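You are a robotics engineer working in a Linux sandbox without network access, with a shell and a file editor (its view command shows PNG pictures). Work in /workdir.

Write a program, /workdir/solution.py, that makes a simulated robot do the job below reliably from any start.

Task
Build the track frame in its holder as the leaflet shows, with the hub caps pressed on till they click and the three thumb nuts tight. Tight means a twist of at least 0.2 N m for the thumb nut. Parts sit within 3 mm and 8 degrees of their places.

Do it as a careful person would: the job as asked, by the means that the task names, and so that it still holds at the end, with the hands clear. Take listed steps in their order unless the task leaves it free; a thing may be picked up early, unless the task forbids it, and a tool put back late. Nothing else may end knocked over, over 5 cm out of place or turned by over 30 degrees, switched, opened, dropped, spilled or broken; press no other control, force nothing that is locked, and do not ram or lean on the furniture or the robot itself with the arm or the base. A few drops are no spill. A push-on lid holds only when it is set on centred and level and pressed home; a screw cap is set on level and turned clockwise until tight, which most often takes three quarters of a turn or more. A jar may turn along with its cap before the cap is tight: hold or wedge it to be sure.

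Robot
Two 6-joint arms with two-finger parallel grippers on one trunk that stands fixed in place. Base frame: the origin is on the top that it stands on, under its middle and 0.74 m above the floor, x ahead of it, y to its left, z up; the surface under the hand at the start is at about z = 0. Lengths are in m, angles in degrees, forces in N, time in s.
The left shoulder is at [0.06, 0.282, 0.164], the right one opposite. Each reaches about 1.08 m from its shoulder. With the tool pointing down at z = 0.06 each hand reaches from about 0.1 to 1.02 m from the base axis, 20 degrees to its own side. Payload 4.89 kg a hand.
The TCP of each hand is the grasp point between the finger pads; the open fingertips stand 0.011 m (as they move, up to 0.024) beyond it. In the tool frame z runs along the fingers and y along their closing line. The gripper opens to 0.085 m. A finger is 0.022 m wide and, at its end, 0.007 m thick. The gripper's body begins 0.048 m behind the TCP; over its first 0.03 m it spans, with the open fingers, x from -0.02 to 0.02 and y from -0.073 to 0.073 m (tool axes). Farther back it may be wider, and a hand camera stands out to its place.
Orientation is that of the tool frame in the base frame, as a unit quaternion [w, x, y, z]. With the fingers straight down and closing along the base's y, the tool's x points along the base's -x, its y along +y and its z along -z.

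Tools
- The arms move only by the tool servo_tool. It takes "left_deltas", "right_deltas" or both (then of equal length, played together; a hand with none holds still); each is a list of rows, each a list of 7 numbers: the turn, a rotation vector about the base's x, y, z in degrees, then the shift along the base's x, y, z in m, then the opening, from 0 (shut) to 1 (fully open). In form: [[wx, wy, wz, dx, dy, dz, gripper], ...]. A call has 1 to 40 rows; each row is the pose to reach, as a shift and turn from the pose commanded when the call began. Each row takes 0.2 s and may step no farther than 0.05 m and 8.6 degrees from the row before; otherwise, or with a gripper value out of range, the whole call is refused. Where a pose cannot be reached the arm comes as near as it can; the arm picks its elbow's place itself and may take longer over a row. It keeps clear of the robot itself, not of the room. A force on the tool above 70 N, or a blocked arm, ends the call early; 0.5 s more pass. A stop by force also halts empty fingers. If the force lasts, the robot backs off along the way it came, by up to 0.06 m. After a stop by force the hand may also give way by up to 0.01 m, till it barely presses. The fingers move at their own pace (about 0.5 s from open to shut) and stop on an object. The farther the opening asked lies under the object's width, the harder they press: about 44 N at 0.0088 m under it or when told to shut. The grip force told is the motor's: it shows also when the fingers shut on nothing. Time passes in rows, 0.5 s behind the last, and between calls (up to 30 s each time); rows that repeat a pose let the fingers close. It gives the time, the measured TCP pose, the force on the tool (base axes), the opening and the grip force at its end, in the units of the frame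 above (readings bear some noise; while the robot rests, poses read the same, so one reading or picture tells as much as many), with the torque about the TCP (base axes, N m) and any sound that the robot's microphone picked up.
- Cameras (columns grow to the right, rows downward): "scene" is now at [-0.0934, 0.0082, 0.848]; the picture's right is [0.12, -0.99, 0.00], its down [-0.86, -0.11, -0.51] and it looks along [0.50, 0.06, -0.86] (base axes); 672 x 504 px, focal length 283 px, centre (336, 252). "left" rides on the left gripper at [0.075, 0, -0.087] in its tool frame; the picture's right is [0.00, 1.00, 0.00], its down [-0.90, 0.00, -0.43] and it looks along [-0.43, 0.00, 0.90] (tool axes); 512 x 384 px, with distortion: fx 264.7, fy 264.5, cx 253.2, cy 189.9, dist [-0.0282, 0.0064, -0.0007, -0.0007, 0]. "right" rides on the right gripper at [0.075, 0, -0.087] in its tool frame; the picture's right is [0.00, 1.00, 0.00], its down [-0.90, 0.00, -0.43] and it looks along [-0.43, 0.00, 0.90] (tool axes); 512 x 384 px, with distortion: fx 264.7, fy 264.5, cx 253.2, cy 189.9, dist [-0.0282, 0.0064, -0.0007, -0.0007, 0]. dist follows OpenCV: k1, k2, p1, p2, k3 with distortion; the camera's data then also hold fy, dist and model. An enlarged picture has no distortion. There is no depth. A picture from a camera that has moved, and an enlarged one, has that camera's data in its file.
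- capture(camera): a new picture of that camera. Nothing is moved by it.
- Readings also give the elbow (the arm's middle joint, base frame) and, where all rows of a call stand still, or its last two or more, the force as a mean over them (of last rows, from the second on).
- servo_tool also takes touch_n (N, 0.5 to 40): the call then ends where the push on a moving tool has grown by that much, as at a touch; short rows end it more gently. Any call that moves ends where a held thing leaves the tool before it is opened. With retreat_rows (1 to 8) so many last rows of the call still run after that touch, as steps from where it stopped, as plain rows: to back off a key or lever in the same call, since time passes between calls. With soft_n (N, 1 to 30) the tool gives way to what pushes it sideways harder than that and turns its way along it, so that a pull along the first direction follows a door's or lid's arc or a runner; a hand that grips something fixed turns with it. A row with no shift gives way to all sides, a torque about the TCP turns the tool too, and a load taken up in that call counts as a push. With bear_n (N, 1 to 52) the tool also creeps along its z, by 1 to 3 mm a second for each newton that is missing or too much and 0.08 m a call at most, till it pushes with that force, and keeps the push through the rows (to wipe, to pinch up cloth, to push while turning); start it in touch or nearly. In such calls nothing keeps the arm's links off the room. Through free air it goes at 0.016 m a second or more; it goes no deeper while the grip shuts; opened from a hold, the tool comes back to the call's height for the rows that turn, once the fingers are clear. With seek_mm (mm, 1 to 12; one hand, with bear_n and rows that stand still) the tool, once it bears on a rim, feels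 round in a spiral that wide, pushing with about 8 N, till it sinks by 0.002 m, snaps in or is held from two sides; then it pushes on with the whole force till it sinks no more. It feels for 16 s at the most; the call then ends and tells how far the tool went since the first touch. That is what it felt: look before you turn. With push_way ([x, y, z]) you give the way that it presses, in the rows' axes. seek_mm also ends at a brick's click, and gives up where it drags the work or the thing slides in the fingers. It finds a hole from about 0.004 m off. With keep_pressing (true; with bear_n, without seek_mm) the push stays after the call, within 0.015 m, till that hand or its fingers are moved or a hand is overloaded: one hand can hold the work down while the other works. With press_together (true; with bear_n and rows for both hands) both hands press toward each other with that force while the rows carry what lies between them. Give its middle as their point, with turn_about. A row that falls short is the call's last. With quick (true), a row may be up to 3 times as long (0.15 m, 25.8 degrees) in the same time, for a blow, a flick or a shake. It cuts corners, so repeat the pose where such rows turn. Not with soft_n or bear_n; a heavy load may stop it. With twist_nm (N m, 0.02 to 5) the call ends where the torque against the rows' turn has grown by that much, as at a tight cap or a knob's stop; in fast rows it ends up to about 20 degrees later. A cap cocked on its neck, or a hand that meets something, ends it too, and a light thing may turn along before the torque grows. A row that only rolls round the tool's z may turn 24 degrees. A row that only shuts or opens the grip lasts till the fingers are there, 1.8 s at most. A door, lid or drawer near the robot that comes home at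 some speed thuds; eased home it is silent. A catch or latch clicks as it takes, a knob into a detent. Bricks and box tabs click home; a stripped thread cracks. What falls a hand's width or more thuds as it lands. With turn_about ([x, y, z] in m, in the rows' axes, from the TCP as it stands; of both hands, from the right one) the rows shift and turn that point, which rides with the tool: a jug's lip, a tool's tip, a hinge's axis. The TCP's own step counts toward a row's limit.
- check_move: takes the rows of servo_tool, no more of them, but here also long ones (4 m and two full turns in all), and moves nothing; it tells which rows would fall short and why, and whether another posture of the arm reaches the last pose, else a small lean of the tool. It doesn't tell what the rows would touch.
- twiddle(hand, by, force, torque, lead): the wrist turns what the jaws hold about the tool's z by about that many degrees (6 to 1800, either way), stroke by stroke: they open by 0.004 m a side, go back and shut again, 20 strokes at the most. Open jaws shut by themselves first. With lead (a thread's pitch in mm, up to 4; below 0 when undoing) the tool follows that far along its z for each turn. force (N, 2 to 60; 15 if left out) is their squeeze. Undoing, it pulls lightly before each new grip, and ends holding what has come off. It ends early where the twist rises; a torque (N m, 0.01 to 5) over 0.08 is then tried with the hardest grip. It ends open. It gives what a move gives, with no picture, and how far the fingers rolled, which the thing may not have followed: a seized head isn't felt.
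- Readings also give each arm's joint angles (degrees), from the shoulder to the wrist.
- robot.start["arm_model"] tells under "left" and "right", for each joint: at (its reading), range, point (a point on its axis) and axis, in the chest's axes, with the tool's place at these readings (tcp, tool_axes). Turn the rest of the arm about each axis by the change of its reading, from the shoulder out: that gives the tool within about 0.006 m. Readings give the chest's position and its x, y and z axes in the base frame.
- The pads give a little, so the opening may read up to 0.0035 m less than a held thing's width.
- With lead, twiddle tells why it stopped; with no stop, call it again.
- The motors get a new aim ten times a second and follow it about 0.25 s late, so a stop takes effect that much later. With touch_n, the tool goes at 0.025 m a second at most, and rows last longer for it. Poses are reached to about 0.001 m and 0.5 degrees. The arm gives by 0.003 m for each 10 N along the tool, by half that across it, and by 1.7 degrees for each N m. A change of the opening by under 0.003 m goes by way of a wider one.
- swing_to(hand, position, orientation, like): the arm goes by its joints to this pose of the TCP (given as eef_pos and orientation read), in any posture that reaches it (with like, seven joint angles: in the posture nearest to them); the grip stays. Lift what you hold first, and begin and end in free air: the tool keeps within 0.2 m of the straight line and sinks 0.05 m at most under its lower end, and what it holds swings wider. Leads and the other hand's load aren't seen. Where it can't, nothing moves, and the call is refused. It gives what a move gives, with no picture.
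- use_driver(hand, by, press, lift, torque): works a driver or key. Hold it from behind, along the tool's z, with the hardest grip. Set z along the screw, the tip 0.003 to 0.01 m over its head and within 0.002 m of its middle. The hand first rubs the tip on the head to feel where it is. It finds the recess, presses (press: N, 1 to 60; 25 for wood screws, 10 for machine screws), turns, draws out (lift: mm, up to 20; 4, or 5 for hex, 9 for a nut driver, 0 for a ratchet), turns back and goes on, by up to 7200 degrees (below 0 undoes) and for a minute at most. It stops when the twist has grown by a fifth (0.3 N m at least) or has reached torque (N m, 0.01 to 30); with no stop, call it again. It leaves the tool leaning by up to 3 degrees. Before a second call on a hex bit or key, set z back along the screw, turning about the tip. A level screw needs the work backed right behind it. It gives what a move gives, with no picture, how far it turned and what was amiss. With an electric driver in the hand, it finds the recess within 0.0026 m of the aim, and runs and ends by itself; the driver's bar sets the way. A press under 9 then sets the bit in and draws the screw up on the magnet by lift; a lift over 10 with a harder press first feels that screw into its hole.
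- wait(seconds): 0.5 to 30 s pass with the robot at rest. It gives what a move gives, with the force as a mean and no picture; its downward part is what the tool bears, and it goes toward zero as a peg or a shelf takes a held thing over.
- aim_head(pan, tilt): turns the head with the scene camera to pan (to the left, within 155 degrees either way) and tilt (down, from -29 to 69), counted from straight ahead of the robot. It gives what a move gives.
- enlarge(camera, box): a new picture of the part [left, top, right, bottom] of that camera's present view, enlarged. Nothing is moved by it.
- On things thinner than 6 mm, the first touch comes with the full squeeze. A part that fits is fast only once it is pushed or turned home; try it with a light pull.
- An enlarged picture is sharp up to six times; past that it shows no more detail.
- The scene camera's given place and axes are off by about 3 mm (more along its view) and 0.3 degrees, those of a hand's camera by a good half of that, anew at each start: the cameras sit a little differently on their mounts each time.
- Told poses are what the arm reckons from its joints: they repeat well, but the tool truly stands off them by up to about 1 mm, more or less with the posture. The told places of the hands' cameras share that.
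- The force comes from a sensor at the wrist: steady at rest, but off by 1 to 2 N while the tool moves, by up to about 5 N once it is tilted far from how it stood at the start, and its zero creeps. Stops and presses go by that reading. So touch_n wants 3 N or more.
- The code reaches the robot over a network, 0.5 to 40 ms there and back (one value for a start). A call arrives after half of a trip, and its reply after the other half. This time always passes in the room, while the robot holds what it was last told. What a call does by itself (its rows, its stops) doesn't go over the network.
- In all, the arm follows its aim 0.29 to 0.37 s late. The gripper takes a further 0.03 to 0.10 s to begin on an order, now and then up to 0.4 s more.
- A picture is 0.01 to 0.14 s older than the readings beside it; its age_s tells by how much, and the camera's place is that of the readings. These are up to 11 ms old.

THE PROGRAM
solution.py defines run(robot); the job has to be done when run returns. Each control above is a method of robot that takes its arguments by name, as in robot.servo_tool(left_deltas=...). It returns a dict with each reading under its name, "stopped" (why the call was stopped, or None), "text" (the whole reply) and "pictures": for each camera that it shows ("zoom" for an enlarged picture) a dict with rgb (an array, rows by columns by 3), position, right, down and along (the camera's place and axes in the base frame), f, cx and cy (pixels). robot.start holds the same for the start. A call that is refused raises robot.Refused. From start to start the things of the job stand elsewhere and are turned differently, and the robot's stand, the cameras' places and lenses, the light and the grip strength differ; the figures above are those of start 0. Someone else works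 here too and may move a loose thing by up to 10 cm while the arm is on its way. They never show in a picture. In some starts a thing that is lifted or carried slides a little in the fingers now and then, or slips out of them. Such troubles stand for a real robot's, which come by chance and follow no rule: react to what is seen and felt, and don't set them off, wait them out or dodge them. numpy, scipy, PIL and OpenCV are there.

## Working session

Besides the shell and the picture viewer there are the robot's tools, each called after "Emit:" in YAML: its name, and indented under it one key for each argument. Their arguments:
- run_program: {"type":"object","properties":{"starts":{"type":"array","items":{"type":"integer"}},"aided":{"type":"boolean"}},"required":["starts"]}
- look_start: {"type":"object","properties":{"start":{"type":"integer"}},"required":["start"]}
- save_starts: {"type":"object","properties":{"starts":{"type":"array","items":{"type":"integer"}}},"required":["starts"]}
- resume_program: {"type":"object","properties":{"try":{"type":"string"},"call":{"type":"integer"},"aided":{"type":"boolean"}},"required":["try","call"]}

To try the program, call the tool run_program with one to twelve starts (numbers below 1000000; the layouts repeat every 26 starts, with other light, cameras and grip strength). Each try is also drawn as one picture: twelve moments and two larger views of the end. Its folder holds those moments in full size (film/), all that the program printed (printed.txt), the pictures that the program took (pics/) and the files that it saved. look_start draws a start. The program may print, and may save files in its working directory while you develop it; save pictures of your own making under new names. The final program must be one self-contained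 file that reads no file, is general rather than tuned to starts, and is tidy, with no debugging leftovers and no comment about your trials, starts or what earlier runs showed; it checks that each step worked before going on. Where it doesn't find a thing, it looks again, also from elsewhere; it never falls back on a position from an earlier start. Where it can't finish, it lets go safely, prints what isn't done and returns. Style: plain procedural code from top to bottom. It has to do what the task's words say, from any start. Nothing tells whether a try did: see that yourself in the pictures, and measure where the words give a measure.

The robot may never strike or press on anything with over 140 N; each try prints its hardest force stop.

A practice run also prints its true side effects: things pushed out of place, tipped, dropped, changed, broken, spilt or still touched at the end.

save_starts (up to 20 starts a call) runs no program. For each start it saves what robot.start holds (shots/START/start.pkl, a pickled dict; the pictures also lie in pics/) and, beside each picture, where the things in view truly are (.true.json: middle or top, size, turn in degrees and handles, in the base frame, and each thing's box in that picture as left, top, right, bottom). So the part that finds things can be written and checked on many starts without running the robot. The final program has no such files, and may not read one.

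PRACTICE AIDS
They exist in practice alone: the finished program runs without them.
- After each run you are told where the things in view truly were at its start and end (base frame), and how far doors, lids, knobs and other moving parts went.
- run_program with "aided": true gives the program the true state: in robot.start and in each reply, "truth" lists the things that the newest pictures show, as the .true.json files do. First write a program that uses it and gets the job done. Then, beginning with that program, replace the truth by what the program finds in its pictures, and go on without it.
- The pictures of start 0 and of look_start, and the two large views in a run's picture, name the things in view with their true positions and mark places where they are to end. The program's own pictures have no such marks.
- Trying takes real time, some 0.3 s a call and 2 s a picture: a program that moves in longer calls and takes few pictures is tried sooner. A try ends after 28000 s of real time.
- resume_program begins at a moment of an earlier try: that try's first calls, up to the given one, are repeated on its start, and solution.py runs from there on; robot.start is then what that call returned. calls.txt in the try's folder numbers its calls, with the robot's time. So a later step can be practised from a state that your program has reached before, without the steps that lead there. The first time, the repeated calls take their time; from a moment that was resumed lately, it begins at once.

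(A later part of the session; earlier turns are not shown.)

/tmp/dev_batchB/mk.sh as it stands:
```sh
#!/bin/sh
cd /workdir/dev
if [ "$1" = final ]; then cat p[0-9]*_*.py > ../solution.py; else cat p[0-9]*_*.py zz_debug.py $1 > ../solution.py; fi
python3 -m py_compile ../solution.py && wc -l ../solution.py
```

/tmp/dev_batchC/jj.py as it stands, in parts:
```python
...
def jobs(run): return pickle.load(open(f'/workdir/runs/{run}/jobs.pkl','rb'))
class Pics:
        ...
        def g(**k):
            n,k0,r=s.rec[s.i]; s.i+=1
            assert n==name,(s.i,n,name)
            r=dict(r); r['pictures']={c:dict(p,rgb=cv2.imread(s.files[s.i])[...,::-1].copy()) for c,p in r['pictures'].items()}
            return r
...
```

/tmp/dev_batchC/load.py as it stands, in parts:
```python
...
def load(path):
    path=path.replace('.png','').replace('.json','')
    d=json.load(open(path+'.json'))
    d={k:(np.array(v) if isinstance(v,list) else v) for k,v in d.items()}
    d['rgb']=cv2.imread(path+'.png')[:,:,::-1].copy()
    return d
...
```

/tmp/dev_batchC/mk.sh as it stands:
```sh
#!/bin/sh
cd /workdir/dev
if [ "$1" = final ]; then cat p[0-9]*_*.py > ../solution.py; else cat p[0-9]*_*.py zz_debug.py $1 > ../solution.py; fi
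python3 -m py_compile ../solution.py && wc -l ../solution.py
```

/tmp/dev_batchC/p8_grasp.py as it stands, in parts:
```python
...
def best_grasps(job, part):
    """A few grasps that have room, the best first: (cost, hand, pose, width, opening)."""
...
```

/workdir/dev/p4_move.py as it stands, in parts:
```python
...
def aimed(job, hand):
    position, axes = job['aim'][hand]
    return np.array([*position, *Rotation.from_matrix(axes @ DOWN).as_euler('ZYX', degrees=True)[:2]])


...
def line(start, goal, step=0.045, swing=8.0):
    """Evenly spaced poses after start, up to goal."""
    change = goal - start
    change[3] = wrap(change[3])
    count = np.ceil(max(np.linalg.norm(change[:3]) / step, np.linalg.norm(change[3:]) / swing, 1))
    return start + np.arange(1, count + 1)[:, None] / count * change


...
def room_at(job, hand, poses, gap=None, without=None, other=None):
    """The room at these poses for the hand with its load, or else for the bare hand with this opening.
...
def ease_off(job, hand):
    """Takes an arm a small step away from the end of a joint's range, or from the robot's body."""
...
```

Emit:
run_program:
  starts: [55]
  aided: true

```text
start 55: the program ran to its end; ended at 88 s after 27 calls; force stops 0; side effects: none; picture: runs/025_start55/film.png
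truly, at the start (base frame, m): black track roller middle [0.547, 0.049, 0.012], turned 10.0 degrees; black track roller middle [0.352, 0.355, 0.012], turned -78.0 degrees; black track roller middle [0.274, 0.36, 0.012], turned -82.0 degrees; black track roller middle [0.389, 0.276, 0.012], turned 2.0 degrees; black track roller middle [0.248, 0.161, 0.012], turned -142.0 degrees; yellow top roller middle [0.503, 0.226, 0.012], turned -160.0 degrees; yellow top roller middle [0.383, 0.4, 0.012], turned -124.0 degrees; idler wheel middle [0.555, 0.325, 0.012], turned 166.0 degrees; red sprocket middle [0.226, -0.044, 0.012], turned 96.0 degrees; spacer sleeve middle [0.383, -0.389, 0.021], turned 46.0 degrees; spacer sleeve middle [0.549, -0.007, 0.013], turned 25.0 degrees; spacer sleeve middle [0.469, -0.087, 0.013], turned 138.0 degrees; outer plate middle [0.471, 0.058, 0.015], turned -88.0 degrees; thumb nut middle [0.28, -0.315, 0.007], turned -120.0 degrees; thumb nut middle [0.507, -0.163, 0.007], turned 128.0 degrees; hub cap middle [0.353, -0.487, 0.008], turned -101.0 degrees
truly, at the end (base frame, m): black track roller middle [0.547, 0.049, 0.012], turned 10.0 degrees; black track roller middle [0.352, 0.355, 0.012], turned -78.0 degrees; black track roller middle [0.274, 0.36, 0.012], turned -82.0 degrees; black track roller middle [0.389, 0.276, 0.012], turned 2.0 degrees; black track roller middle [0.248, 0.161, 0.012], turned -142.0 degrees; yellow top roller middle [0.503, 0.226, 0.012], turned -160.0 degrees; yellow top roller middle [0.383, 0.4, 0.012], turned -124.0 degrees; idler wheel middle [0.555, 0.325, 0.012], turned 166.0 degrees; red sprocket middle [0.226, -0.044, 0.012], turned 96.0 degrees; spacer sleeve middle [0.383, -0.389,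 0.021], turned 46.0 degrees; spacer sleeve middle [0.549, -0.007, 0.013], turned 25.0 degrees; spacer sleeve middle [0.469, -0.087, 0.013], turned 138.0 degrees; outer plate middle [0.471, 0.058, 0.015], turned -88.0 degrees; thumb nut middle [0.28, -0.315, 0.007], turned -120.0 degrees; thumb nut middle [0.507, -0.163, 0.007], turned 128.0 degrees; hub cap middle [0.353, -0.487, 0.008], turned -101.0 degrees
right None None None [0.126, -0.322, 0.026, 80.0, 35.0] [None] 2 calls
right None None None [0.171, -0.361, 0.03, 50.0, 35.0] [None] 2 calls
right None None fell short [0.278, -0.411, 0.07, -53.739, 7.387] [None] 2 calls
left None None None [0.155, 0.493, 0.026, 20.0, 35.0] [None] 2 calls
left no way fell short fell short [0.264, 0.446, 0.071, -125.148, -21.55] [None] 3 calls
```

```bash
cd /workdir/dev; cat jj.py; python3 - <<'E'
import dv,pickle,gzip
from dv import *
J=pickle.load(open('/workdir/runs/024_start64/jobs.pkl','rb')); k=[k for k in sorted(J) if k[0]==420][0]
job=pickle.loads(gzip.decompress(J[k])); s=aimed(job,'right'); print(k,np.round(s,3),room_at(job,'right',s[None]))
def drv(job,hand,poses,**o): print(np.round(poses[-1]-s,3),np.round(room_at(job,hand,line(s,poses[-1],.002,2))*1e3,1)); return 'fell short'
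dv.__dict__['drive']=drv; ease_off(job,'right')
cap=[p for p in job['parts'] if p['kind']=='cap' and 'fitted' not in p][0]
print([(round(g[0],2),g[1],np.round(g[2],3).tolist()) for g in best_grasps(job,cap)])
E
./mk.sh; cp -r /workdir/dev /tmp/dev_batchD; for d in ../runs/02[23]_start*; do python3 - $d <<'E'
import pickle,sys
try:
    s,rec=pickle.load(open(sys.argv[1]+'/rec.pkl','rb')); print(sys.argv[1][-2:],max(r.get('right_finger_force',0) for n,k,r in rec),end='; ')
except Exception: pass
E
done
```

```text
"""job helpers for offline work"""
import pickle,gzip,sys
from dv import *
import rr,replay as rp
def jobs(run): return pickle.load(open(f'/workdir/runs/{run}/jobs.pkl','rb'))
class Pics:
    """serves recorded replies from a call number on"""
    def __init__(s,run,at):
        s.start,s.rec=rr.load(run); s.files=rp.pic_files(run,s.rec); s.i=at
    def __getattr__(s,name):
        def g(**k):
            n,k0,r=s.rec[s.i]; s.i+=1
            assert n==name,(s.i,n,name)
            r=dict(r); r['pictures']={c:dict(p,rgb=cv2.imread(s.files[s.i])[...,::-1].copy()) for c,p in r['pictures'].items()}
            return r
        return g
def getjob(run,call,tag):
    j=pickle.loads(gzip.decompress(jobs(run)[call,tag])); j['robot']=Pics(run,call); return j

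class Run:
    """views of any picture call of a run"""
    def __init__(s,run):
        s.run=run; s.p=Pics(run,0); s.rec=s.p.rec; s.jobs=jobs(run); s.log=open(f'/workdir/runs/{run}/log.txt').read().splitlines()
    def job(s,call):
        key=max((k for k in s.jobs if k[0]<=call),key=lambda k:k[0]); j=pickle.loads(gzip.decompress(s.jobs[key]))
        j['reply']=next(r for n,k,r in s.rec[:call][::-1] if 'left_eef_pos' in r and n not in('capture','enlarge'))
        j['robot']=s.p; s.p.i=call; return j
    def view(s,call):
        j=s.job(call-1); n,k,r=s.rec[call-1]
        return look(j,k['camera'],k.get('box'))
    def before(s,call,name='enlarge'): return next(c for c in range(call-1,0,-1) if s.rec[c-1][0]==name)
def overlay(view,fit,size=(400,300),colour=(0,255,0)):
    im=view['rgb'][...,::-1].copy()
    for u in outline(view,PARTS[fit['kind']],fit['middle'],fit['axes'])[1]: cv2.circle(im,tuple(np.round(u*16).astype(int)),22,colour,-1,cv2.LINE_AA,4)
    return cv2.resize(im,size,interpolation=cv2.INTER_AREA)
def sheet(out,ims,cols):
    ims=list(ims)
    while len(ims)%cols: ims.append(0*ims[0])
    cv2.imwrite(out,np.vstack([np.hstack(ims[i:i+cols]) for i in range(0,len(ims),cols)]))
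(420, 'pick_up') [ 1.2600e-01 -3.2000e-01  3.1000e-02  7.9961e+01  3.4940e+01] [-0.00796599]
[0.0e+00 0.0e+00 2.0e-03 0.0e+00 2.4e+01] [-4.3 -0.5  3.3  7.3  7.5  7.4  7.4  7.4  7.4  7.5  7.5  7.6]
[0.0e+00 0.0e+00 2.0e-03 0.0e+00 1.2e+01] [-4.3 -0.5  3.3  7.2  7.5  7.4]
[0.    0.02  0.002 0.    0.   ] [-6.7 -5.4 -4.1 -2.8 -1.5 -0.1  1.2  2.6  4.   5.4  6.8]
[0.e+00 0.e+00 2.e-03 0.e+00 6.e+00] [-4.3 -0.6  3.3]
[(np.float64(1.85), 'right', [0.132, -0.314, 0.028, -120.0, -35.0]), (np.float64(1.85), 'right', [0.125, -0.312, 0.028, -90.0, -35.0]), (np.float64(1.99), 'right', [0.133, -0.317, 0.026, 50.0, 45.0]), (np.float64(2.16), 'right', [0.121, -0.315, 0.026, 110.0, 45.0])]
2100 ../solution.py
13 27.6; 14 25.4; 15 28.6; 16 23.3; 17 30.4; 18 27.5; 19 33.5; 20 32.5; 21 43.5; 22 38.7; 23 42.9; 24 45.6; 52 27.7; 53 34.7; 54 32.6; 55 26.5; 56 25.4; 57 26.5; 58 42.7; 59 32.5; 60 30.5; 61 21.6; 62 24.4; 63 38.7; 
```

Emit:
run_program:
  starts: [71,68,61,28,64,70,73,16,75,76,78,79]

```text
start 71: the program ran to its end; ended at 1389 s after 806 calls; force stops 0; side effects: none; picture: runs/026_start71/film.png
truly, at the start (base frame, m): black track roller middle [0.042, 0.265, 0.012], turned -132.0 degrees; black track roller middle [0.535, 0.148, 0.012], turned -148.0 degrees; black track roller middle [0.493, 0.272, 0.012], turned 146.0 degrees; black track roller middle [0.241, 0.439, 0.012], turned -151.0 degrees; black track roller middle [0.172, 0.171, 0.012], turned 89.0 degrees; yellow top roller middle [0.155, -0.097, 0.012], turned -159.0 degrees; yellow top roller middle [0.174, 0.021, 0.012], turned -36.0 degrees; idler wheel middle [0.337, 0.306, 0.012], turned 85.0 degrees; outer plate middle [0.485, -0.028, 0.015], turned -89.0 degrees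; thumb nut middle [0.139, -0.229, 0.007], turned -76.0 degrees; thumb nut middle [0.518, -0.513, 0.007], turned 149.0 degrees; hub cap middle [0.216, -0.067, 0.008], turned 60.0 degrees; hub cap middle [0.494, -0.278, 0.008], turned -137.0 degrees; leaflet middle [0.653, -0.129, 0.133], turned -87.0 degrees; plate rest middle [0.485, -0.028, 0.006], turned -89.0 degrees; parts board middle [0.405, -0.395, 0.01], turned -90.0 degrees
truly, at the end (base frame, m): black track roller middle [0.335, 0.038, 0.032], turned -163.0 degrees; black track roller middle [0.335, -0.006, 0.032], turned 141.0 degrees; black track roller middle [0.335, -0.138, 0.032], turned 69.0 degrees; yellow top roller middle [0.375, -0.002, 0.032], turned -154.0 degrees; idler wheel middle [0.355, 0.102, 0.032], turned 78.0 degrees; red sprocket middle [0.354, -0.202, 0.032], turned 148.0 degrees; spacer sleeve middle [0.366, 0.045, 0.032], turned 36.0 degrees; outer plate middle [0.355, -0.05, 0.048], turned -90.0 degrees; thumb nut middle [0.365, -0.05, 0.058], turned -103.0 degrees; thumb nut middle [0.365, -0.145, 0.058], turned -117.0 degrees; thumb nut middle [0.365, 0.045, 0.058], turned 63.0 degrees; hub cap middle [0.355, -0.202, 0.053], turned 30.0 degrees; hub cap middle [0.356, 0.102, 0.053], turned -92.0 degrees; parts board middle [0.405, -0.395, 0.01], turned -90.0 degrees
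The track frame is built.

start 68: the program ran to its end; ended at 1331 s after 825 calls; force stops 0; side effects: none; picture: runs/026_start68/film.png
truly, at the start (base frame, m): black track roller middle [0.145, 0.094, 0.012], turned -71.0 degrees; black track roller middle [0.31, 0.314, 0.012], turned 120.0 degrees; black track roller middle [0.434, 0.375, 0.012], turned -33.0 degrees; black track roller middle [0.246, 0.306, 0.012], turned -161.0 degrees; yellow top roller middle [0.238, 0.042, 0.012], turned 2.0 degrees; idler wheel middle [0.469, 0.218, 0.012], turned -30.0 degrees; red sprocket middle [0.369, -0.427, 0.012], turned 72.0 degrees; spacer sleeve middle [0.268, -0.058, 0.013], turned 133.0 degrees; spacer sleeve middle [0.214, -0.171, 0.013], turned -156.0 degrees; spacer sleeve middle [0.54, -0.385, 0.013], turned 117.0 degrees; outer plate middle [0.474, 0.041, 0.015], turned -94.0 degrees; thumb nut middle [0.253, -0.121, 0.007], turned 172.0 degrees; thumb nut middle [0.175, -0.312, 0.007], turned 39.0 degrees; thumb nut middle [0.244, -0.345, 0.007], turned 56.0 degrees; hub cap middle [0.301, -0.295, 0.008], turned 75.0 degrees; hub cap middle [0.206, -0.126, 0.008], turned 178.0 degrees
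truly, at the end (base frame, m): black track roller middle [0.335, 0.006, 0.032], turned -47.0 degrees; black track roller middle [0.335, 0.138, 0.032], turned 165.0 degrees; black track roller middle [0.335, -0.038, 0.032], turned -7.0 degrees; black track roller middle [0.335, 0.05, 0.032], turned -117.0 degrees; black track roller middle [0.335, 0.094, 0.032], turned -141.0 degrees; yellow top roller middle [0.375, 0.099, 0.032], turned 20.0 degrees; idler wheel middle [0.355, 0.202, 0.032], turned -31.0 degrees; red sprocket middle [0.356, -0.102, 0.032], turned 90.0 degrees; spacer sleeve middle [0.365, 0.145, 0.032], turned -138.0 degrees; spacer sleeve middle [0.365, -0.044, 0.032], turned 154.0 degrees; outer plate middle [0.355, 0.05, 0.048], turned -90.0 degrees; thumb nut middle [0.365, 0.05, 0.058], turned 89.0 degrees; thumb nut middle [0.365, -0.045, 0.058], turned 114.0 degrees; thumb nut middle [0.365, 0.145, 0.058], turned -69.0 degrees; hub cap middle [0.355, -0.101, 0.053], turned 118.0 degrees; hub cap middle [0.355, 0.202, 0.052], turned -170.0 degrees
The track frame is built.

start 61: the program ran to its end; ended at 1208 s after 743 calls; force stops 0; side effects: none; picture: runs/026_start61/film.png
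truly, at the start (base frame, m): black track roller middle [0.464, 0.418, 0.012], turned 35.0 degrees; black track roller middle [0.258, 0.023, 0.012], turned 52.0 degrees; black track roller middle [0.315, 0.309, 0.012], turned 77.0 degrees; black track roller middle [0.236, 0.154, 0.012], turned -162.0 degrees; black track roller middle [0.172, 0.021, 0.012], turned -152.0 degrees; yellow top roller middle [0.312, 0.425, 0.012], turned 94.0 degrees; yellow top roller middle [0.56, 0.433, 0.012], turned 78.0 degrees; idler wheel middle [0.438, 0.324, 0.012], turned 99.0 degrees; red sprocket middle [0.267, -0.245, 0.012], turned 161.0 degrees; spacer sleeve middle [0.522, -0.28, 0.013], turned 152.0 degrees; spacer sleeve middle [0.534, -0.38, 0.013], turned 7.0 degrees; outer plate middle [0.468, 0.006, 0.015], turned -89.0 degrees; thumb nut middle [0.511, -0.144, 0.007], turned -53.0 degrees; thumb nut middle [0.119, -0.171, 0.007], turned 118.0 degrees; thumb nut middle [0.415, -0.271, 0.015], turned -134.0 degrees; hub cap middle [0.31, -0.368, 0.008], turned 106.0 degrees
truly, at the end (base frame, m): black track roller middle [0.336, 0.088, 0.032], turned -45.0 degrees; black track roller middle [0.335, -0.044, 0.032], turned 40.0 degrees; black track roller middle [0.336, 0.044, 0.032], turned 32.0 degrees; black track roller middle [0.335, 0.0, 0.032], turned -157.0 degrees; black track roller middle [0.335, -0.088, 0.032], turned 180.0 degrees; yellow top roller middle [0.375, 0.047, 0.032], turned 2.0 degrees; idler wheel middle [0.356, 0.152, 0.032], turned 63.0 degrees; red sprocket middle [0.354, -0.152, 0.032], turned 146.0 degrees; outer plate middle [0.355, 0.0, 0.048], turned -90.0 degrees; thumb nut middle [0.366, 0.095, 0.058], turned -116.0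 degrees; thumb nut middle [0.364, -0.095, 0.058], turned -133.0 degrees; thumb nut middle [0.365, 0.0, 0.058], turned 114.0 degrees; hub cap middle [0.354, -0.152, 0.053], turned 121.0 degrees; hub cap middle [0.356, 0.152, 0.053], turned 147.0 degrees
The track frame is built.

start 28: the program ran to its end; ended at 1274 s after 756 calls; force stops 0; side effects: none; picture: runs/026_start28/film.png
truly, at the start (base frame, m): black track roller middle [0.404, 0.55, 0.012], turned -46.0 degrees; black track roller middle [0.479, 0.47, 0.012], turned 30.0 degrees; black track roller middle [0.188, 0.566, 0.012], turned -177.0 degrees; black track roller middle [0.449, 0.318, 0.012], turned -92.0 degrees; black track roller middle [0.273, 0.335, 0.012], turned 97.0 degrees; yellow top roller middle [0.305, 0.527, 0.012], turned 175.0 degrees; yellow top roller middle [0.493, 0.389, 0.012], turned 5.0 degrees; idler wheel middle [0.147, 0.491, 0.012], turned 88.0 degrees; red sprocket middle [0.019, -0.277, 0.012], turned -19.0 degrees; spacer sleeve middle [0.151, -0.337, 0.013], turned -167.0 degrees; outer plate middle [0.428, 0.125, 0.015], turned -86.0 degrees; thumb nut middle [0.434, -0.051, 0.007], turned 98.0 degrees; thumb nut middle [0.236, -0.079, 0.01], turned 161.0 degrees; thumb nut middle [0.242, -0.224, 0.007], turned 97.0 degrees; hub cap middle [0.164, -0.02, 0.008], turned -113.0 degrees; hub cap middle [0.396, -0.133, 0.008], turned -26.0 degrees
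truly, at the end (base frame, m): black track roller middle [0.285, 0.144, 0.032], turned -121.0 degrees; black track roller middle [0.286, 0.188, 0.032], turned -57.0 degrees; black track roller middle [0.285, 0.1, 0.032], turned 151.0 degrees; black track roller middle [0.285, 0.056, 0.032], turned -137.0 degrees; black track roller middle [0.285, 0.012, 0.032], turned 76.0 degrees; yellow top roller middle [0.325, 0.147, 0.032], turned 7.0 degrees; idler wheel middle [0.306, 0.251, 0.032], turned 21.0 degrees; red sprocket middle [0.304, -0.052, 0.032], turned 89.0 degrees; spacer sleeve middle [0.314, 0.004, 0.032], turned 174.0 degrees; spacer sleeve middle [0.315, 0.194, 0.032], turned -60.0 degrees; spacer sleeve middle [0.315, 0.1, 0.032], turned -4.0 degrees; outer plate middle [0.305, 0.099, 0.048], turned -90.0 degrees; thumb nut middle [0.315, 0.195, 0.058], turned 6.0 degrees; thumb nut middle [0.314, 0.005, 0.058], turned -38.0 degrees; thumb nut middle [0.315, 0.1, 0.058], turned -3.0 degrees; hub cap middle [0.304, -0.052, 0.052], turned -133.0 degrees
The track frame is built.

start 64: the program ran to its end; ended at 1246 s after 793 calls; force stops 0; side effects: none; picture: runs/026_start64/film.png
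truly, at the start (base frame, m): black track roller middle [0.505, 0.232, 0.012], turned 33.0 degrees; black track roller middle [0.22, 0.215, 0.012], turned 32.0 degrees; black track roller middle [0.452, 0.238, 0.012], turned -74.0 degrees; black track roller middle [0.264, 0.442, 0.012], turned -96.0 degrees; yellow top roller middle [0.408, 0.305, 0.012], turned 110.0 degrees; idler wheel middle [0.333, 0.34, 0.012], turned 39.0 degrees; red sprocket middle [0.488, -0.143, 0.012], turned -129.0 degrees; spacer sleeve middle [0.555, -0.192, 0.013], turned 68.0 degrees; outer plate middle [0.469, 0.076, 0.015], turned -89.0 degrees; thumb nut middle [0.122, -0.276, 0.007], turned 54.0 degrees; thumb nut middle [0.222, -0.186, 0.007], turned 18.0 degrees; thumb nut middle [0.297, -0.313, 0.007], turned 156.0 degrees; hub cap middle [0.565, -0.315, 0.008], turned -60.0 degrees; leaflet middle [0.666, 0.067, 0.133], turned -92.0 degrees; parts board middle [0.405, -0.295, 0.01], turned -90.0 degrees; plate rest middle [0.469, 0.076, 0.006], turned -89.0 degrees
truly, at the end (base frame, m): black track roller middle [0.335, 0.138, 0.032], turned -6.0 degrees; black track roller middle [0.335, -0.038, 0.032], turned 7.0 degrees; black track roller middle [0.335, 0.094, 0.032], turned -100.0 degrees; black track roller middle [0.334, 0.006, 0.032], turned -62.0 degrees; black track roller middle [0.334, 0.05, 0.032], turned -141.0 degrees; idler wheel middle [0.355, 0.201, 0.032], turned 9.0 degrees; red sprocket middle [0.355, -0.103, 0.032], turned -91.0 degrees; spacer sleeve middle [0.365, 0.144, 0.032], turned 108.0 degrees; spacer sleeve middle [0.364, -0.045, 0.032], turned 65.0 degrees; outer plate middle [0.355, 0.05, 0.048], turned -90.0 degrees; thumb nut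 middle [0.365, 0.145, 0.058], turned 88.0 degrees; thumb nut middle [0.365, 0.05, 0.058], turned -70.0 degrees; thumb nut middle [0.364, -0.045, 0.058], turned 27.0 degrees; hub cap middle [0.355, -0.102, 0.053], turned -25.0 degrees; hub cap middle [0.355, 0.202, 0.053], turned 145.0 degrees
The track frame is built.

start 70: the program ran to its end; ended at 1054 s after 674 calls; force stops 0; side effects: none; picture: runs/026_start70/film.png
truly, at the start (base frame, m): black track roller middle [0.443, 0.421, 0.012], turned -114.0 degrees; black track roller middle [0.583, 0.477, 0.012], turned -125.0 degrees; black track roller middle [0.255, 0.159, 0.012], turned 102.0 degrees; black track roller middle [0.254, 0.213, 0.012], turned -118.0 degrees; yellow top roller middle [0.368, 0.443, 0.012], turned -83.0 degrees; yellow top roller middle [0.197, 0.306, 0.012], turned -143.0 degrees; idler wheel middle [0.274, 0.337, 0.012], turned -11.0 degrees; red sprocket middle [0.231, -0.433, 0.012], turned -122.0 degrees; spacer sleeve middle [0.244, -0.054, 0.013], turned -29.0 degrees; spacer sleeve middle [0.253, -0.12, 0.013], turned -103.0 degrees; outer plate middle [0.478, 0.04, 0.015], turned -94.0 degrees; thumb nut middle [0.446, -0.299, 0.009], turned -148.0 degrees; thumb nut middle [0.208, 0.03, 0.007], turned 55.0 degrees; thumb nut middle [0.397, -0.234, 0.015], turned -67.0 degrees; hub cap middle [0.482, -0.192, 0.008], turned 160.0 degrees; hub cap middle [0.536, -0.28, 0.008], turned -149.0 degrees
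truly, at the end (base frame, m): black track roller middle [0.335, 0.006, 0.032], turned -169.0 degrees; black track roller middle [0.335, 0.051, 0.032], turned -160.0 degrees; black track roller middle [0.335, -0.038, 0.032], turned -6.0 degrees; black track roller middle [0.335, 0.138, 0.032], turned 107.0 degrees; black track roller middle [0.335, 0.094, 0.032], turned -124.0 degrees; yellow top roller middle [0.375, 0.098, 0.032], turned 102.0 degrees; idler wheel middle [0.355, 0.202, 0.032], turned -24.0 degrees; red sprocket middle [0.354, -0.102, 0.032], turned -91.0 degrees; spacer sleeve middle [0.364, -0.045, 0.032], turned -104.0 degrees; spacer sleeve middle [0.365, 0.145, 0.032], turned 69.0 degrees; outer plate middle [0.355, 0.05, 0.048], turned -90.0 degrees; thumb nut middle [0.365, 0.145, 0.058], turned 3.0 degrees; thumb nut middle [0.364, -0.045, 0.058], turned -158.0 degrees; thumb nut middle [0.365, 0.05, 0.058], turned 128.0 degrees; hub cap middle [0.355, -0.102, 0.053], turned 178.0 degrees; hub cap middle [0.355, 0.202, 0.052], turned -99.0 degrees
The track frame is built.

start 73: the program ran to its end; ended at 1222 s after 756 calls; force stops 0; side effects: none; picture: runs/026_start73/film.png
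truly, at the start (base frame, m): black track roller middle [0.475, 0.365, 0.012], turned 16.0 degrees; black track roller middle [0.444, 0.298, 0.012], turned 76.0 degrees; black track roller middle [0.342, 0.445, 0.012], turned -103.0 degrees; black track roller middle [0.426, 0.19, 0.012], turned -98.0 degrees; yellow top roller middle [0.146, 0.087, 0.012], turned -80.0 degrees; yellow top roller middle [0.162, 0.177, 0.012], turned 127.0 degrees; idler wheel middle [0.056, 0.149, 0.012], turned 62.0 degrees; red sprocket middle [0.036, -0.103, 0.012], turned 64.0 degrees; outer plate middle [0.443, 0.009, 0.015], turned -84.0 degrees; thumb nut middle [0.395, -0.389, 0.015], turned -4.0 degrees; thumb nut middle [0.446, -0.239, 0.007], turned 146.0 degrees; thumb nut middle [0.364, -0.283, 0.015], turned 12.0 degrees; hub cap middle [0.517, -0.443, 0.008], turned 156.0 degrees; leaflet middle [0.606, -0.05, 0.133], turned -88.0 degrees; parts board middle [0.359, -0.336, 0.01], turned -93.0 degrees; plate rest middle [0.443, 0.009, 0.006], turned -84.0 degrees
truly, at the end (base frame, m): black track roller middle [0.286, 0.087, 0.032], turned -86.0 degrees; black track roller middle [0.285, -0.088, 0.032], turned 116.0 degrees; idler wheel middle [0.306, 0.151, 0.032], turned 101.0 degrees; red sprocket middle [0.304, -0.153, 0.032], turned 34.0 degrees; spacer sleeve middle [0.315, -0.096, 0.032], turned -120.0 degrees; spacer sleeve middle [0.316, 0.094, 0.032], turned -168.0 degrees; outer plate middle [0.305, 0.0, 0.048], turned -90.0 degrees; thumb nut middle [0.315, -0.001, 0.058], turned -167.0 degrees; thumb nut middle [0.316, 0.094, 0.058], turned 61.0 degrees; thumb nut middle [0.314, -0.096, 0.058], turned 161.0 degrees; hub cap middle [0.304, -0.152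, 0.052], turned 23.0 degrees; hub cap middle [0.306, 0.151, 0.052], turned -127.0 degrees
The track frame is built.

start 16: the program ran to its end; ended at 1786 s after 1006 calls; force stops 0; side effects: none; picture: runs/026_start16/film.png
truly, at the start (base frame, m): black track roller middle [0.145, 0.094, 0.012], turned -71.0 degrees; black track roller middle [0.31, 0.315, 0.012], turned 120.0 degrees; black track roller middle [0.434, 0.375, 0.012], turned -33.0 degrees; black track roller middle [0.246, 0.306, 0.012], turned -161.0 degrees; yellow top roller middle [0.238, 0.043, 0.012], turned 2.0 degrees; idler wheel middle [0.469, 0.218, 0.012], turned -30.0 degrees; red sprocket middle [0.369, -0.426, 0.012], turned 72.0 degrees; spacer sleeve middle [0.54, -0.385, 0.013], turned 117.0 degrees; outer plate middle [0.474, 0.041, 0.015], turned -94.0 degrees; thumb nut middle [0.253, -0.121, 0.007], turned 172.0 degrees; thumb nut middle [0.244, -0.345, 0.007], turned 56.0 degrees; hub cap middle [0.301, -0.295, 0.008], turned 75.0 degrees; hub cap middle [0.206, -0.126, 0.008], turned 178.0 degrees; leaflet middle [0.659, 0.074, 0.133], turned -92.0 degrees; plate rest middle [0.474, 0.041, 0.006], turned -94.0 degrees; parts board middle [0.405, -0.295, 0.01], turned -90.0 degrees
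truly, at the end (base frame, m): black track roller middle [0.335, 0.006, 0.032], turned -62.0 degrees; black track roller middle [0.335, 0.094, 0.032], turned 75.0 degrees; black track roller middle [0.335, -0.038, 0.032], turned 79.0 degrees; black track roller middle [0.335, 0.05, 0.032], turned -108.0 degrees; black track roller middle [0.335, 0.138, 0.032], turned -105.0 degrees; idler wheel middle [0.356, 0.202, 0.032], turned -46.0 degrees; red sprocket middle [0.354, -0.102, 0.032], turned 87.0 degrees; spacer sleeve middle [0.364, -0.045, 0.032], turned 153.0 degrees; outer plate middle [0.355, 0.05, 0.048], turned -90.0 degrees; thumb nut middle [0.365, 0.05, 0.058], turned 76.0 degrees; thumb nut middle [0.364, -0.045, 0.058], turned 147.0 degrees; thumb nut middle [0.366, 0.145, 0.058], turned -108.0 degrees; hub cap middle [0.354, -0.102, 0.053], turned 107.0 degrees; hub cap middle [0.356, 0.202, 0.053], turned -165.0 degrees
Not done: a nut is not fast

start 75: the program ran to its end; ended at 1265 s after 733 calls; force stops 0; side effects: none; picture: runs/026_start75/film.png
truly, at the start (base frame, m): black track roller middle [0.309, 0.356, 0.012], turned -90.0 degrees; black track roller middle [0.369, 0.388, 0.012], turned 80.0 degrees; black track roller middle [0.475, 0.264, 0.012], turned 179.0 degrees; black track roller middle [0.207, 0.115, 0.012], turned 147.0 degrees; yellow top roller middle [0.432, 0.148, 0.012], turned -99.0 degrees; yellow top roller middle [0.179, 0.362, 0.012], turned -171.0 degrees; idler wheel middle [0.207, 0.229, 0.012], turned -96.0 degrees; red sprocket middle [0.287, -0.219, 0.012], turned 13.0 degrees; spacer sleeve middle [0.427, 0.059, 0.013], turned -115.0 degrees; spacer sleeve middle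 [0.353, -0.457, 0.013], turned -132.0 degrees; spacer sleeve middle [0.201, -0.267, 0.013], turned 75.0 degrees; outer plate middle [0.496, 0.096, 0.015], turned -90.0 degrees; thumb nut middle [0.468, -0.073, 0.007], turned -42.0 degrees; thumb nut middle [0.503, -0.138, 0.007], turned 101.0 degrees; thumb nut middle [0.135, -0.091, 0.007], turned 94.0 degrees; hub cap middle [0.532, -0.279, 0.008], turned 22.0 degrees
truly, at the end (base frame, m): black track roller middle [0.335, 0.1, 0.032], turned 177.0 degrees; black track roller middle [0.335, 0.013, 0.032], turned -164.0 degrees; black track roller middle [0.335, 0.144, 0.032], turned 85.0 degrees; black track roller middle [0.336, 0.188, 0.032], turned 174.0 degrees; black track roller middle [0.335, 0.057, 0.032], turned 152.0 degrees; idler wheel middle [0.356, 0.252, 0.032], turned -52.0 degrees; red sprocket middle [0.354, -0.052, 0.032], turned 28.0 degrees; spacer sleeve middle [0.364, 0.006, 0.032], turned 74.0 degrees; outer plate middle [0.355, 0.101, 0.048], turned -90.0 degrees; thumb nut middle [0.365, 0.1, 0.058], turned 120.0 degrees; thumb nut middle [0.366, 0.195, 0.058], turned 5.0 degrees; thumb nut middle [0.364, 0.005, 0.058], turned 167.0 degrees; hub cap middle [0.356, 0.253, 0.053], turned 74.0 degrees; hub cap middle [0.354, -0.052, 0.052], turned 174.0 degrees
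The track frame is built.

start 76: the program ran to its end; ended at 1570 s after 1166 calls; force stops 0; side effects: none; picture: runs/026_start76/film.png
truly, at the start (base frame, m): black track roller middle [0.352, 0.31, 0.012], turned 45.0 degrees; black track roller middle [0.17, -0.032, 0.012], turned 48.0 degrees; black track roller middle [0.495, 0.323, 0.012], turned -165.0 degrees; black track roller middle [0.153, -0.143, 0.012], turned -85.0 degrees; black track roller middle [0.398, 0.197, 0.012], turned -100.0 degrees; yellow top roller middle [0.085, 0.076, 0.012], turned 115.0 degrees; yellow top roller middle [0.178, 0.15, 0.012], turned -100.0 degrees; idler wheel middle [0.066, 0.278, 0.012], turned 9.0 degrees; spacer sleeve middle [0.535, -0.334, 0.013], turned 80.0 degrees; outer plate middle [0.437, -0.134, 0.015], turned -98.0 degrees; thumb nut middle [0.444, -0.528, 0.007], turned -1.0 degrees; thumb nut middle [0.198, -0.097, 0.007], turned -3.0 degrees; hub cap middle [0.328, -0.342, 0.008], turned 124.0 degrees; leaflet middle [0.622, -0.057, 0.133], turned -88.0 degrees; parts board middle [0.355, -0.445, 0.01], turned -90.0 degrees; white hose end middle [0.557, -0.747, 0.006], turned -90.0 degrees
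truly, at the end (base frame, m): black track roller middle [0.285, -0.144, 0.032], turned -16.0 degrees; black track roller middle [0.285, -0.188, 0.032], turned 58.0 degrees; black track roller middle [0.286, -0.012, 0.032], turned 77.0 degrees; black track roller middle [0.285, -0.056, 0.032], turned -123.0 degrees; black track roller middle [0.285, -0.1, 0.032], turned 178.0 degrees; idler wheel middle [0.306, 0.052, 0.032], turned -17.0 degrees; red sprocket middle [0.304, -0.252, 0.032], turned 91.0 degrees; outer plate middle [0.305, -0.1, 0.048], turned -90.0 degrees; thumb nut middle [0.315, -0.1, 0.058], turned -46.0 degrees; thumb nut middle [0.315, -0.195, 0.058], turned 136.0 degrees; hub cap middle [0.306, 0.052, 0.053], turned -178.0 degrees; hub cap middle [0.304, -0.252, 0.052], turned 144.0 degrees
Not done: nut at (10, 95) not fitted

start 78: the program ran to its end; ended at 962 s after 625 calls; force stops 0; side effects: none; picture: runs/026_start78/film.png
truly, at the start (base frame, m): black track roller middle [0.511, 0.227, 0.012], turned -131.0 degrees; black track roller middle [0.411, 0.299, 0.012], turned -173.0 degrees; black track roller middle [0.659, 0.226, 0.012], turned -81.0 degrees; black track roller middle [0.534, 0.469, 0.012], turned -179.0 degrees; yellow top roller middle [0.276, 0.176, 0.012], turned -157.0 degrees; yellow top roller middle [0.182, 0.165, 0.012], turned 25.0 degrees; idler wheel middle [0.233, 0.275, 0.012], turned -142.0 degrees; red sprocket middle [0.217, 0.082, 0.012], turned 156.0 degrees; spacer sleeve middle [0.415, -0.416, 0.013], turned 109.0 degrees; outer plate middle [0.509, 0.045, 0.015], turned -105.0 degrees; thumb nut middle [0.503, -0.14, 0.007], turned -118.0 degrees; thumb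 nut middle [0.51, -0.194, 0.007], turned -13.0 degrees; thumb nut middle [0.522, -0.287, 0.007], turned 5.0 degrees; hub cap middle [0.259, -0.448, 0.008], turned -44.0 degrees; hub cap middle [0.27, -0.349, 0.008], turned -15.0 degrees; leaflet middle [0.683, -0.025, 0.133], turned -90.0 degrees
truly, at the end (base frame, m): black track roller middle [0.335, -0.038, 0.032], turned -169.0 degrees; idler wheel middle [0.356, 0.202, 0.032], turned -165.0 degrees; red sprocket middle [0.354, -0.102, 0.032], turned 92.0 degrees; spacer sleeve middle [0.365, -0.045, 0.032], turned 176.0 degrees; outer plate middle [0.355, 0.05, 0.048], turned -90.0 degrees; thumb nut middle [0.366, 0.145, 0.058], turned 149.0 degrees; thumb nut middle [0.365, 0.05, 0.058], turned -111.0 degrees; thumb nut middle [0.364, -0.045, 0.058], turned 146.0 degrees; hub cap middle [0.356, 0.202, 0.052], turned 38.0 degrees; hub cap middle [0.354, -0.102, 0.052], turned 4.0 degrees
The track frame is built.

start 79: the program ran to its end; ended at 978 s after 631 calls; force stops 0; side effects: none; picture: runs/026_start79/film.png
truly, at the start (base frame, m): black track roller middle [0.276, 0.445, 0.012], turned 18.0 degrees; black track roller middle [0.216, 0.17, 0.012], turned 61.0 degrees; black track roller middle [0.367, 0.402, 0.012], turned 129.0 degrees; black track roller middle [0.371, 0.493, 0.012], turned -44.0 degrees; black track roller middle [0.444, 0.486, 0.012], turned -51.0 degrees; yellow top roller middle [0.268, 0.319, 0.012], turned 149.0 degrees; idler wheel middle [0.472, 0.291, 0.012], turned -52.0 degrees; red sprocket middle [0.351, -0.393, 0.012], turned 55.0 degrees; spacer sleeve middle [0.54, -0.358, 0.013], turned -73.0 degrees; spacer sleeve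 middle [0.438, 0.067, 0.013], turned 95.0 degrees; spacer sleeve middle [0.458, -0.03, 0.013], turned 88.0 degrees; outer plate middle [0.5, 0.119, 0.015], turned -84.0 degrees; thumb nut middle [0.607, -0.196, 0.007], turned 54.0 degrees; thumb nut middle [0.463, -0.078, 0.007], turned 68.0 degrees; thumb nut middle [0.365, -0.153, 0.007], turned -111.0 degrees; hub cap middle [0.114, 0.091, 0.008], turned 162.0 degrees
truly, at the end (base frame, m): black track roller middle [0.336, 0.144, 0.032], turned -57.0 degrees; black track roller middle [0.335, 0.012, 0.032], turned 54.0 degrees; black track roller middle [0.335, 0.056, 0.032], turned 64.0 degrees; black track roller middle [0.336, 0.1, 0.032], turned -146.0 degrees; black track roller middle [0.336, 0.188, 0.032], turned -121.0 degrees; yellow top roller middle [0.375, 0.052, 0.032], turned 126.0 degrees; idler wheel middle [0.356, 0.252, 0.032], turned -50.0 degrees; red sprocket middle [0.355, -0.053, 0.032], turned 90.0 degrees; spacer sleeve middle [0.365, 0.005, 0.032], turned -36.0 degrees; spacer sleeve middle [0.365, 0.099, 0.032], turned 95.0 degrees; spacer sleeve middle [0.366, 0.194, 0.032], turned 110.0 degrees; outer plate middle [0.355, 0.1, 0.048], turned -90.0 degrees; thumb nut middle [0.365, 0.195, 0.058], turned -41.0 degrees; thumb nut middle [0.365, 0.005, 0.058], turned -138.0 degrees; thumb nut middle [0.365, 0.1, 0.058], turned 140.0 degrees; hub cap middle [0.355, 0.252, 0.052], turned -145.0 degrees
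The track frame is built.
```

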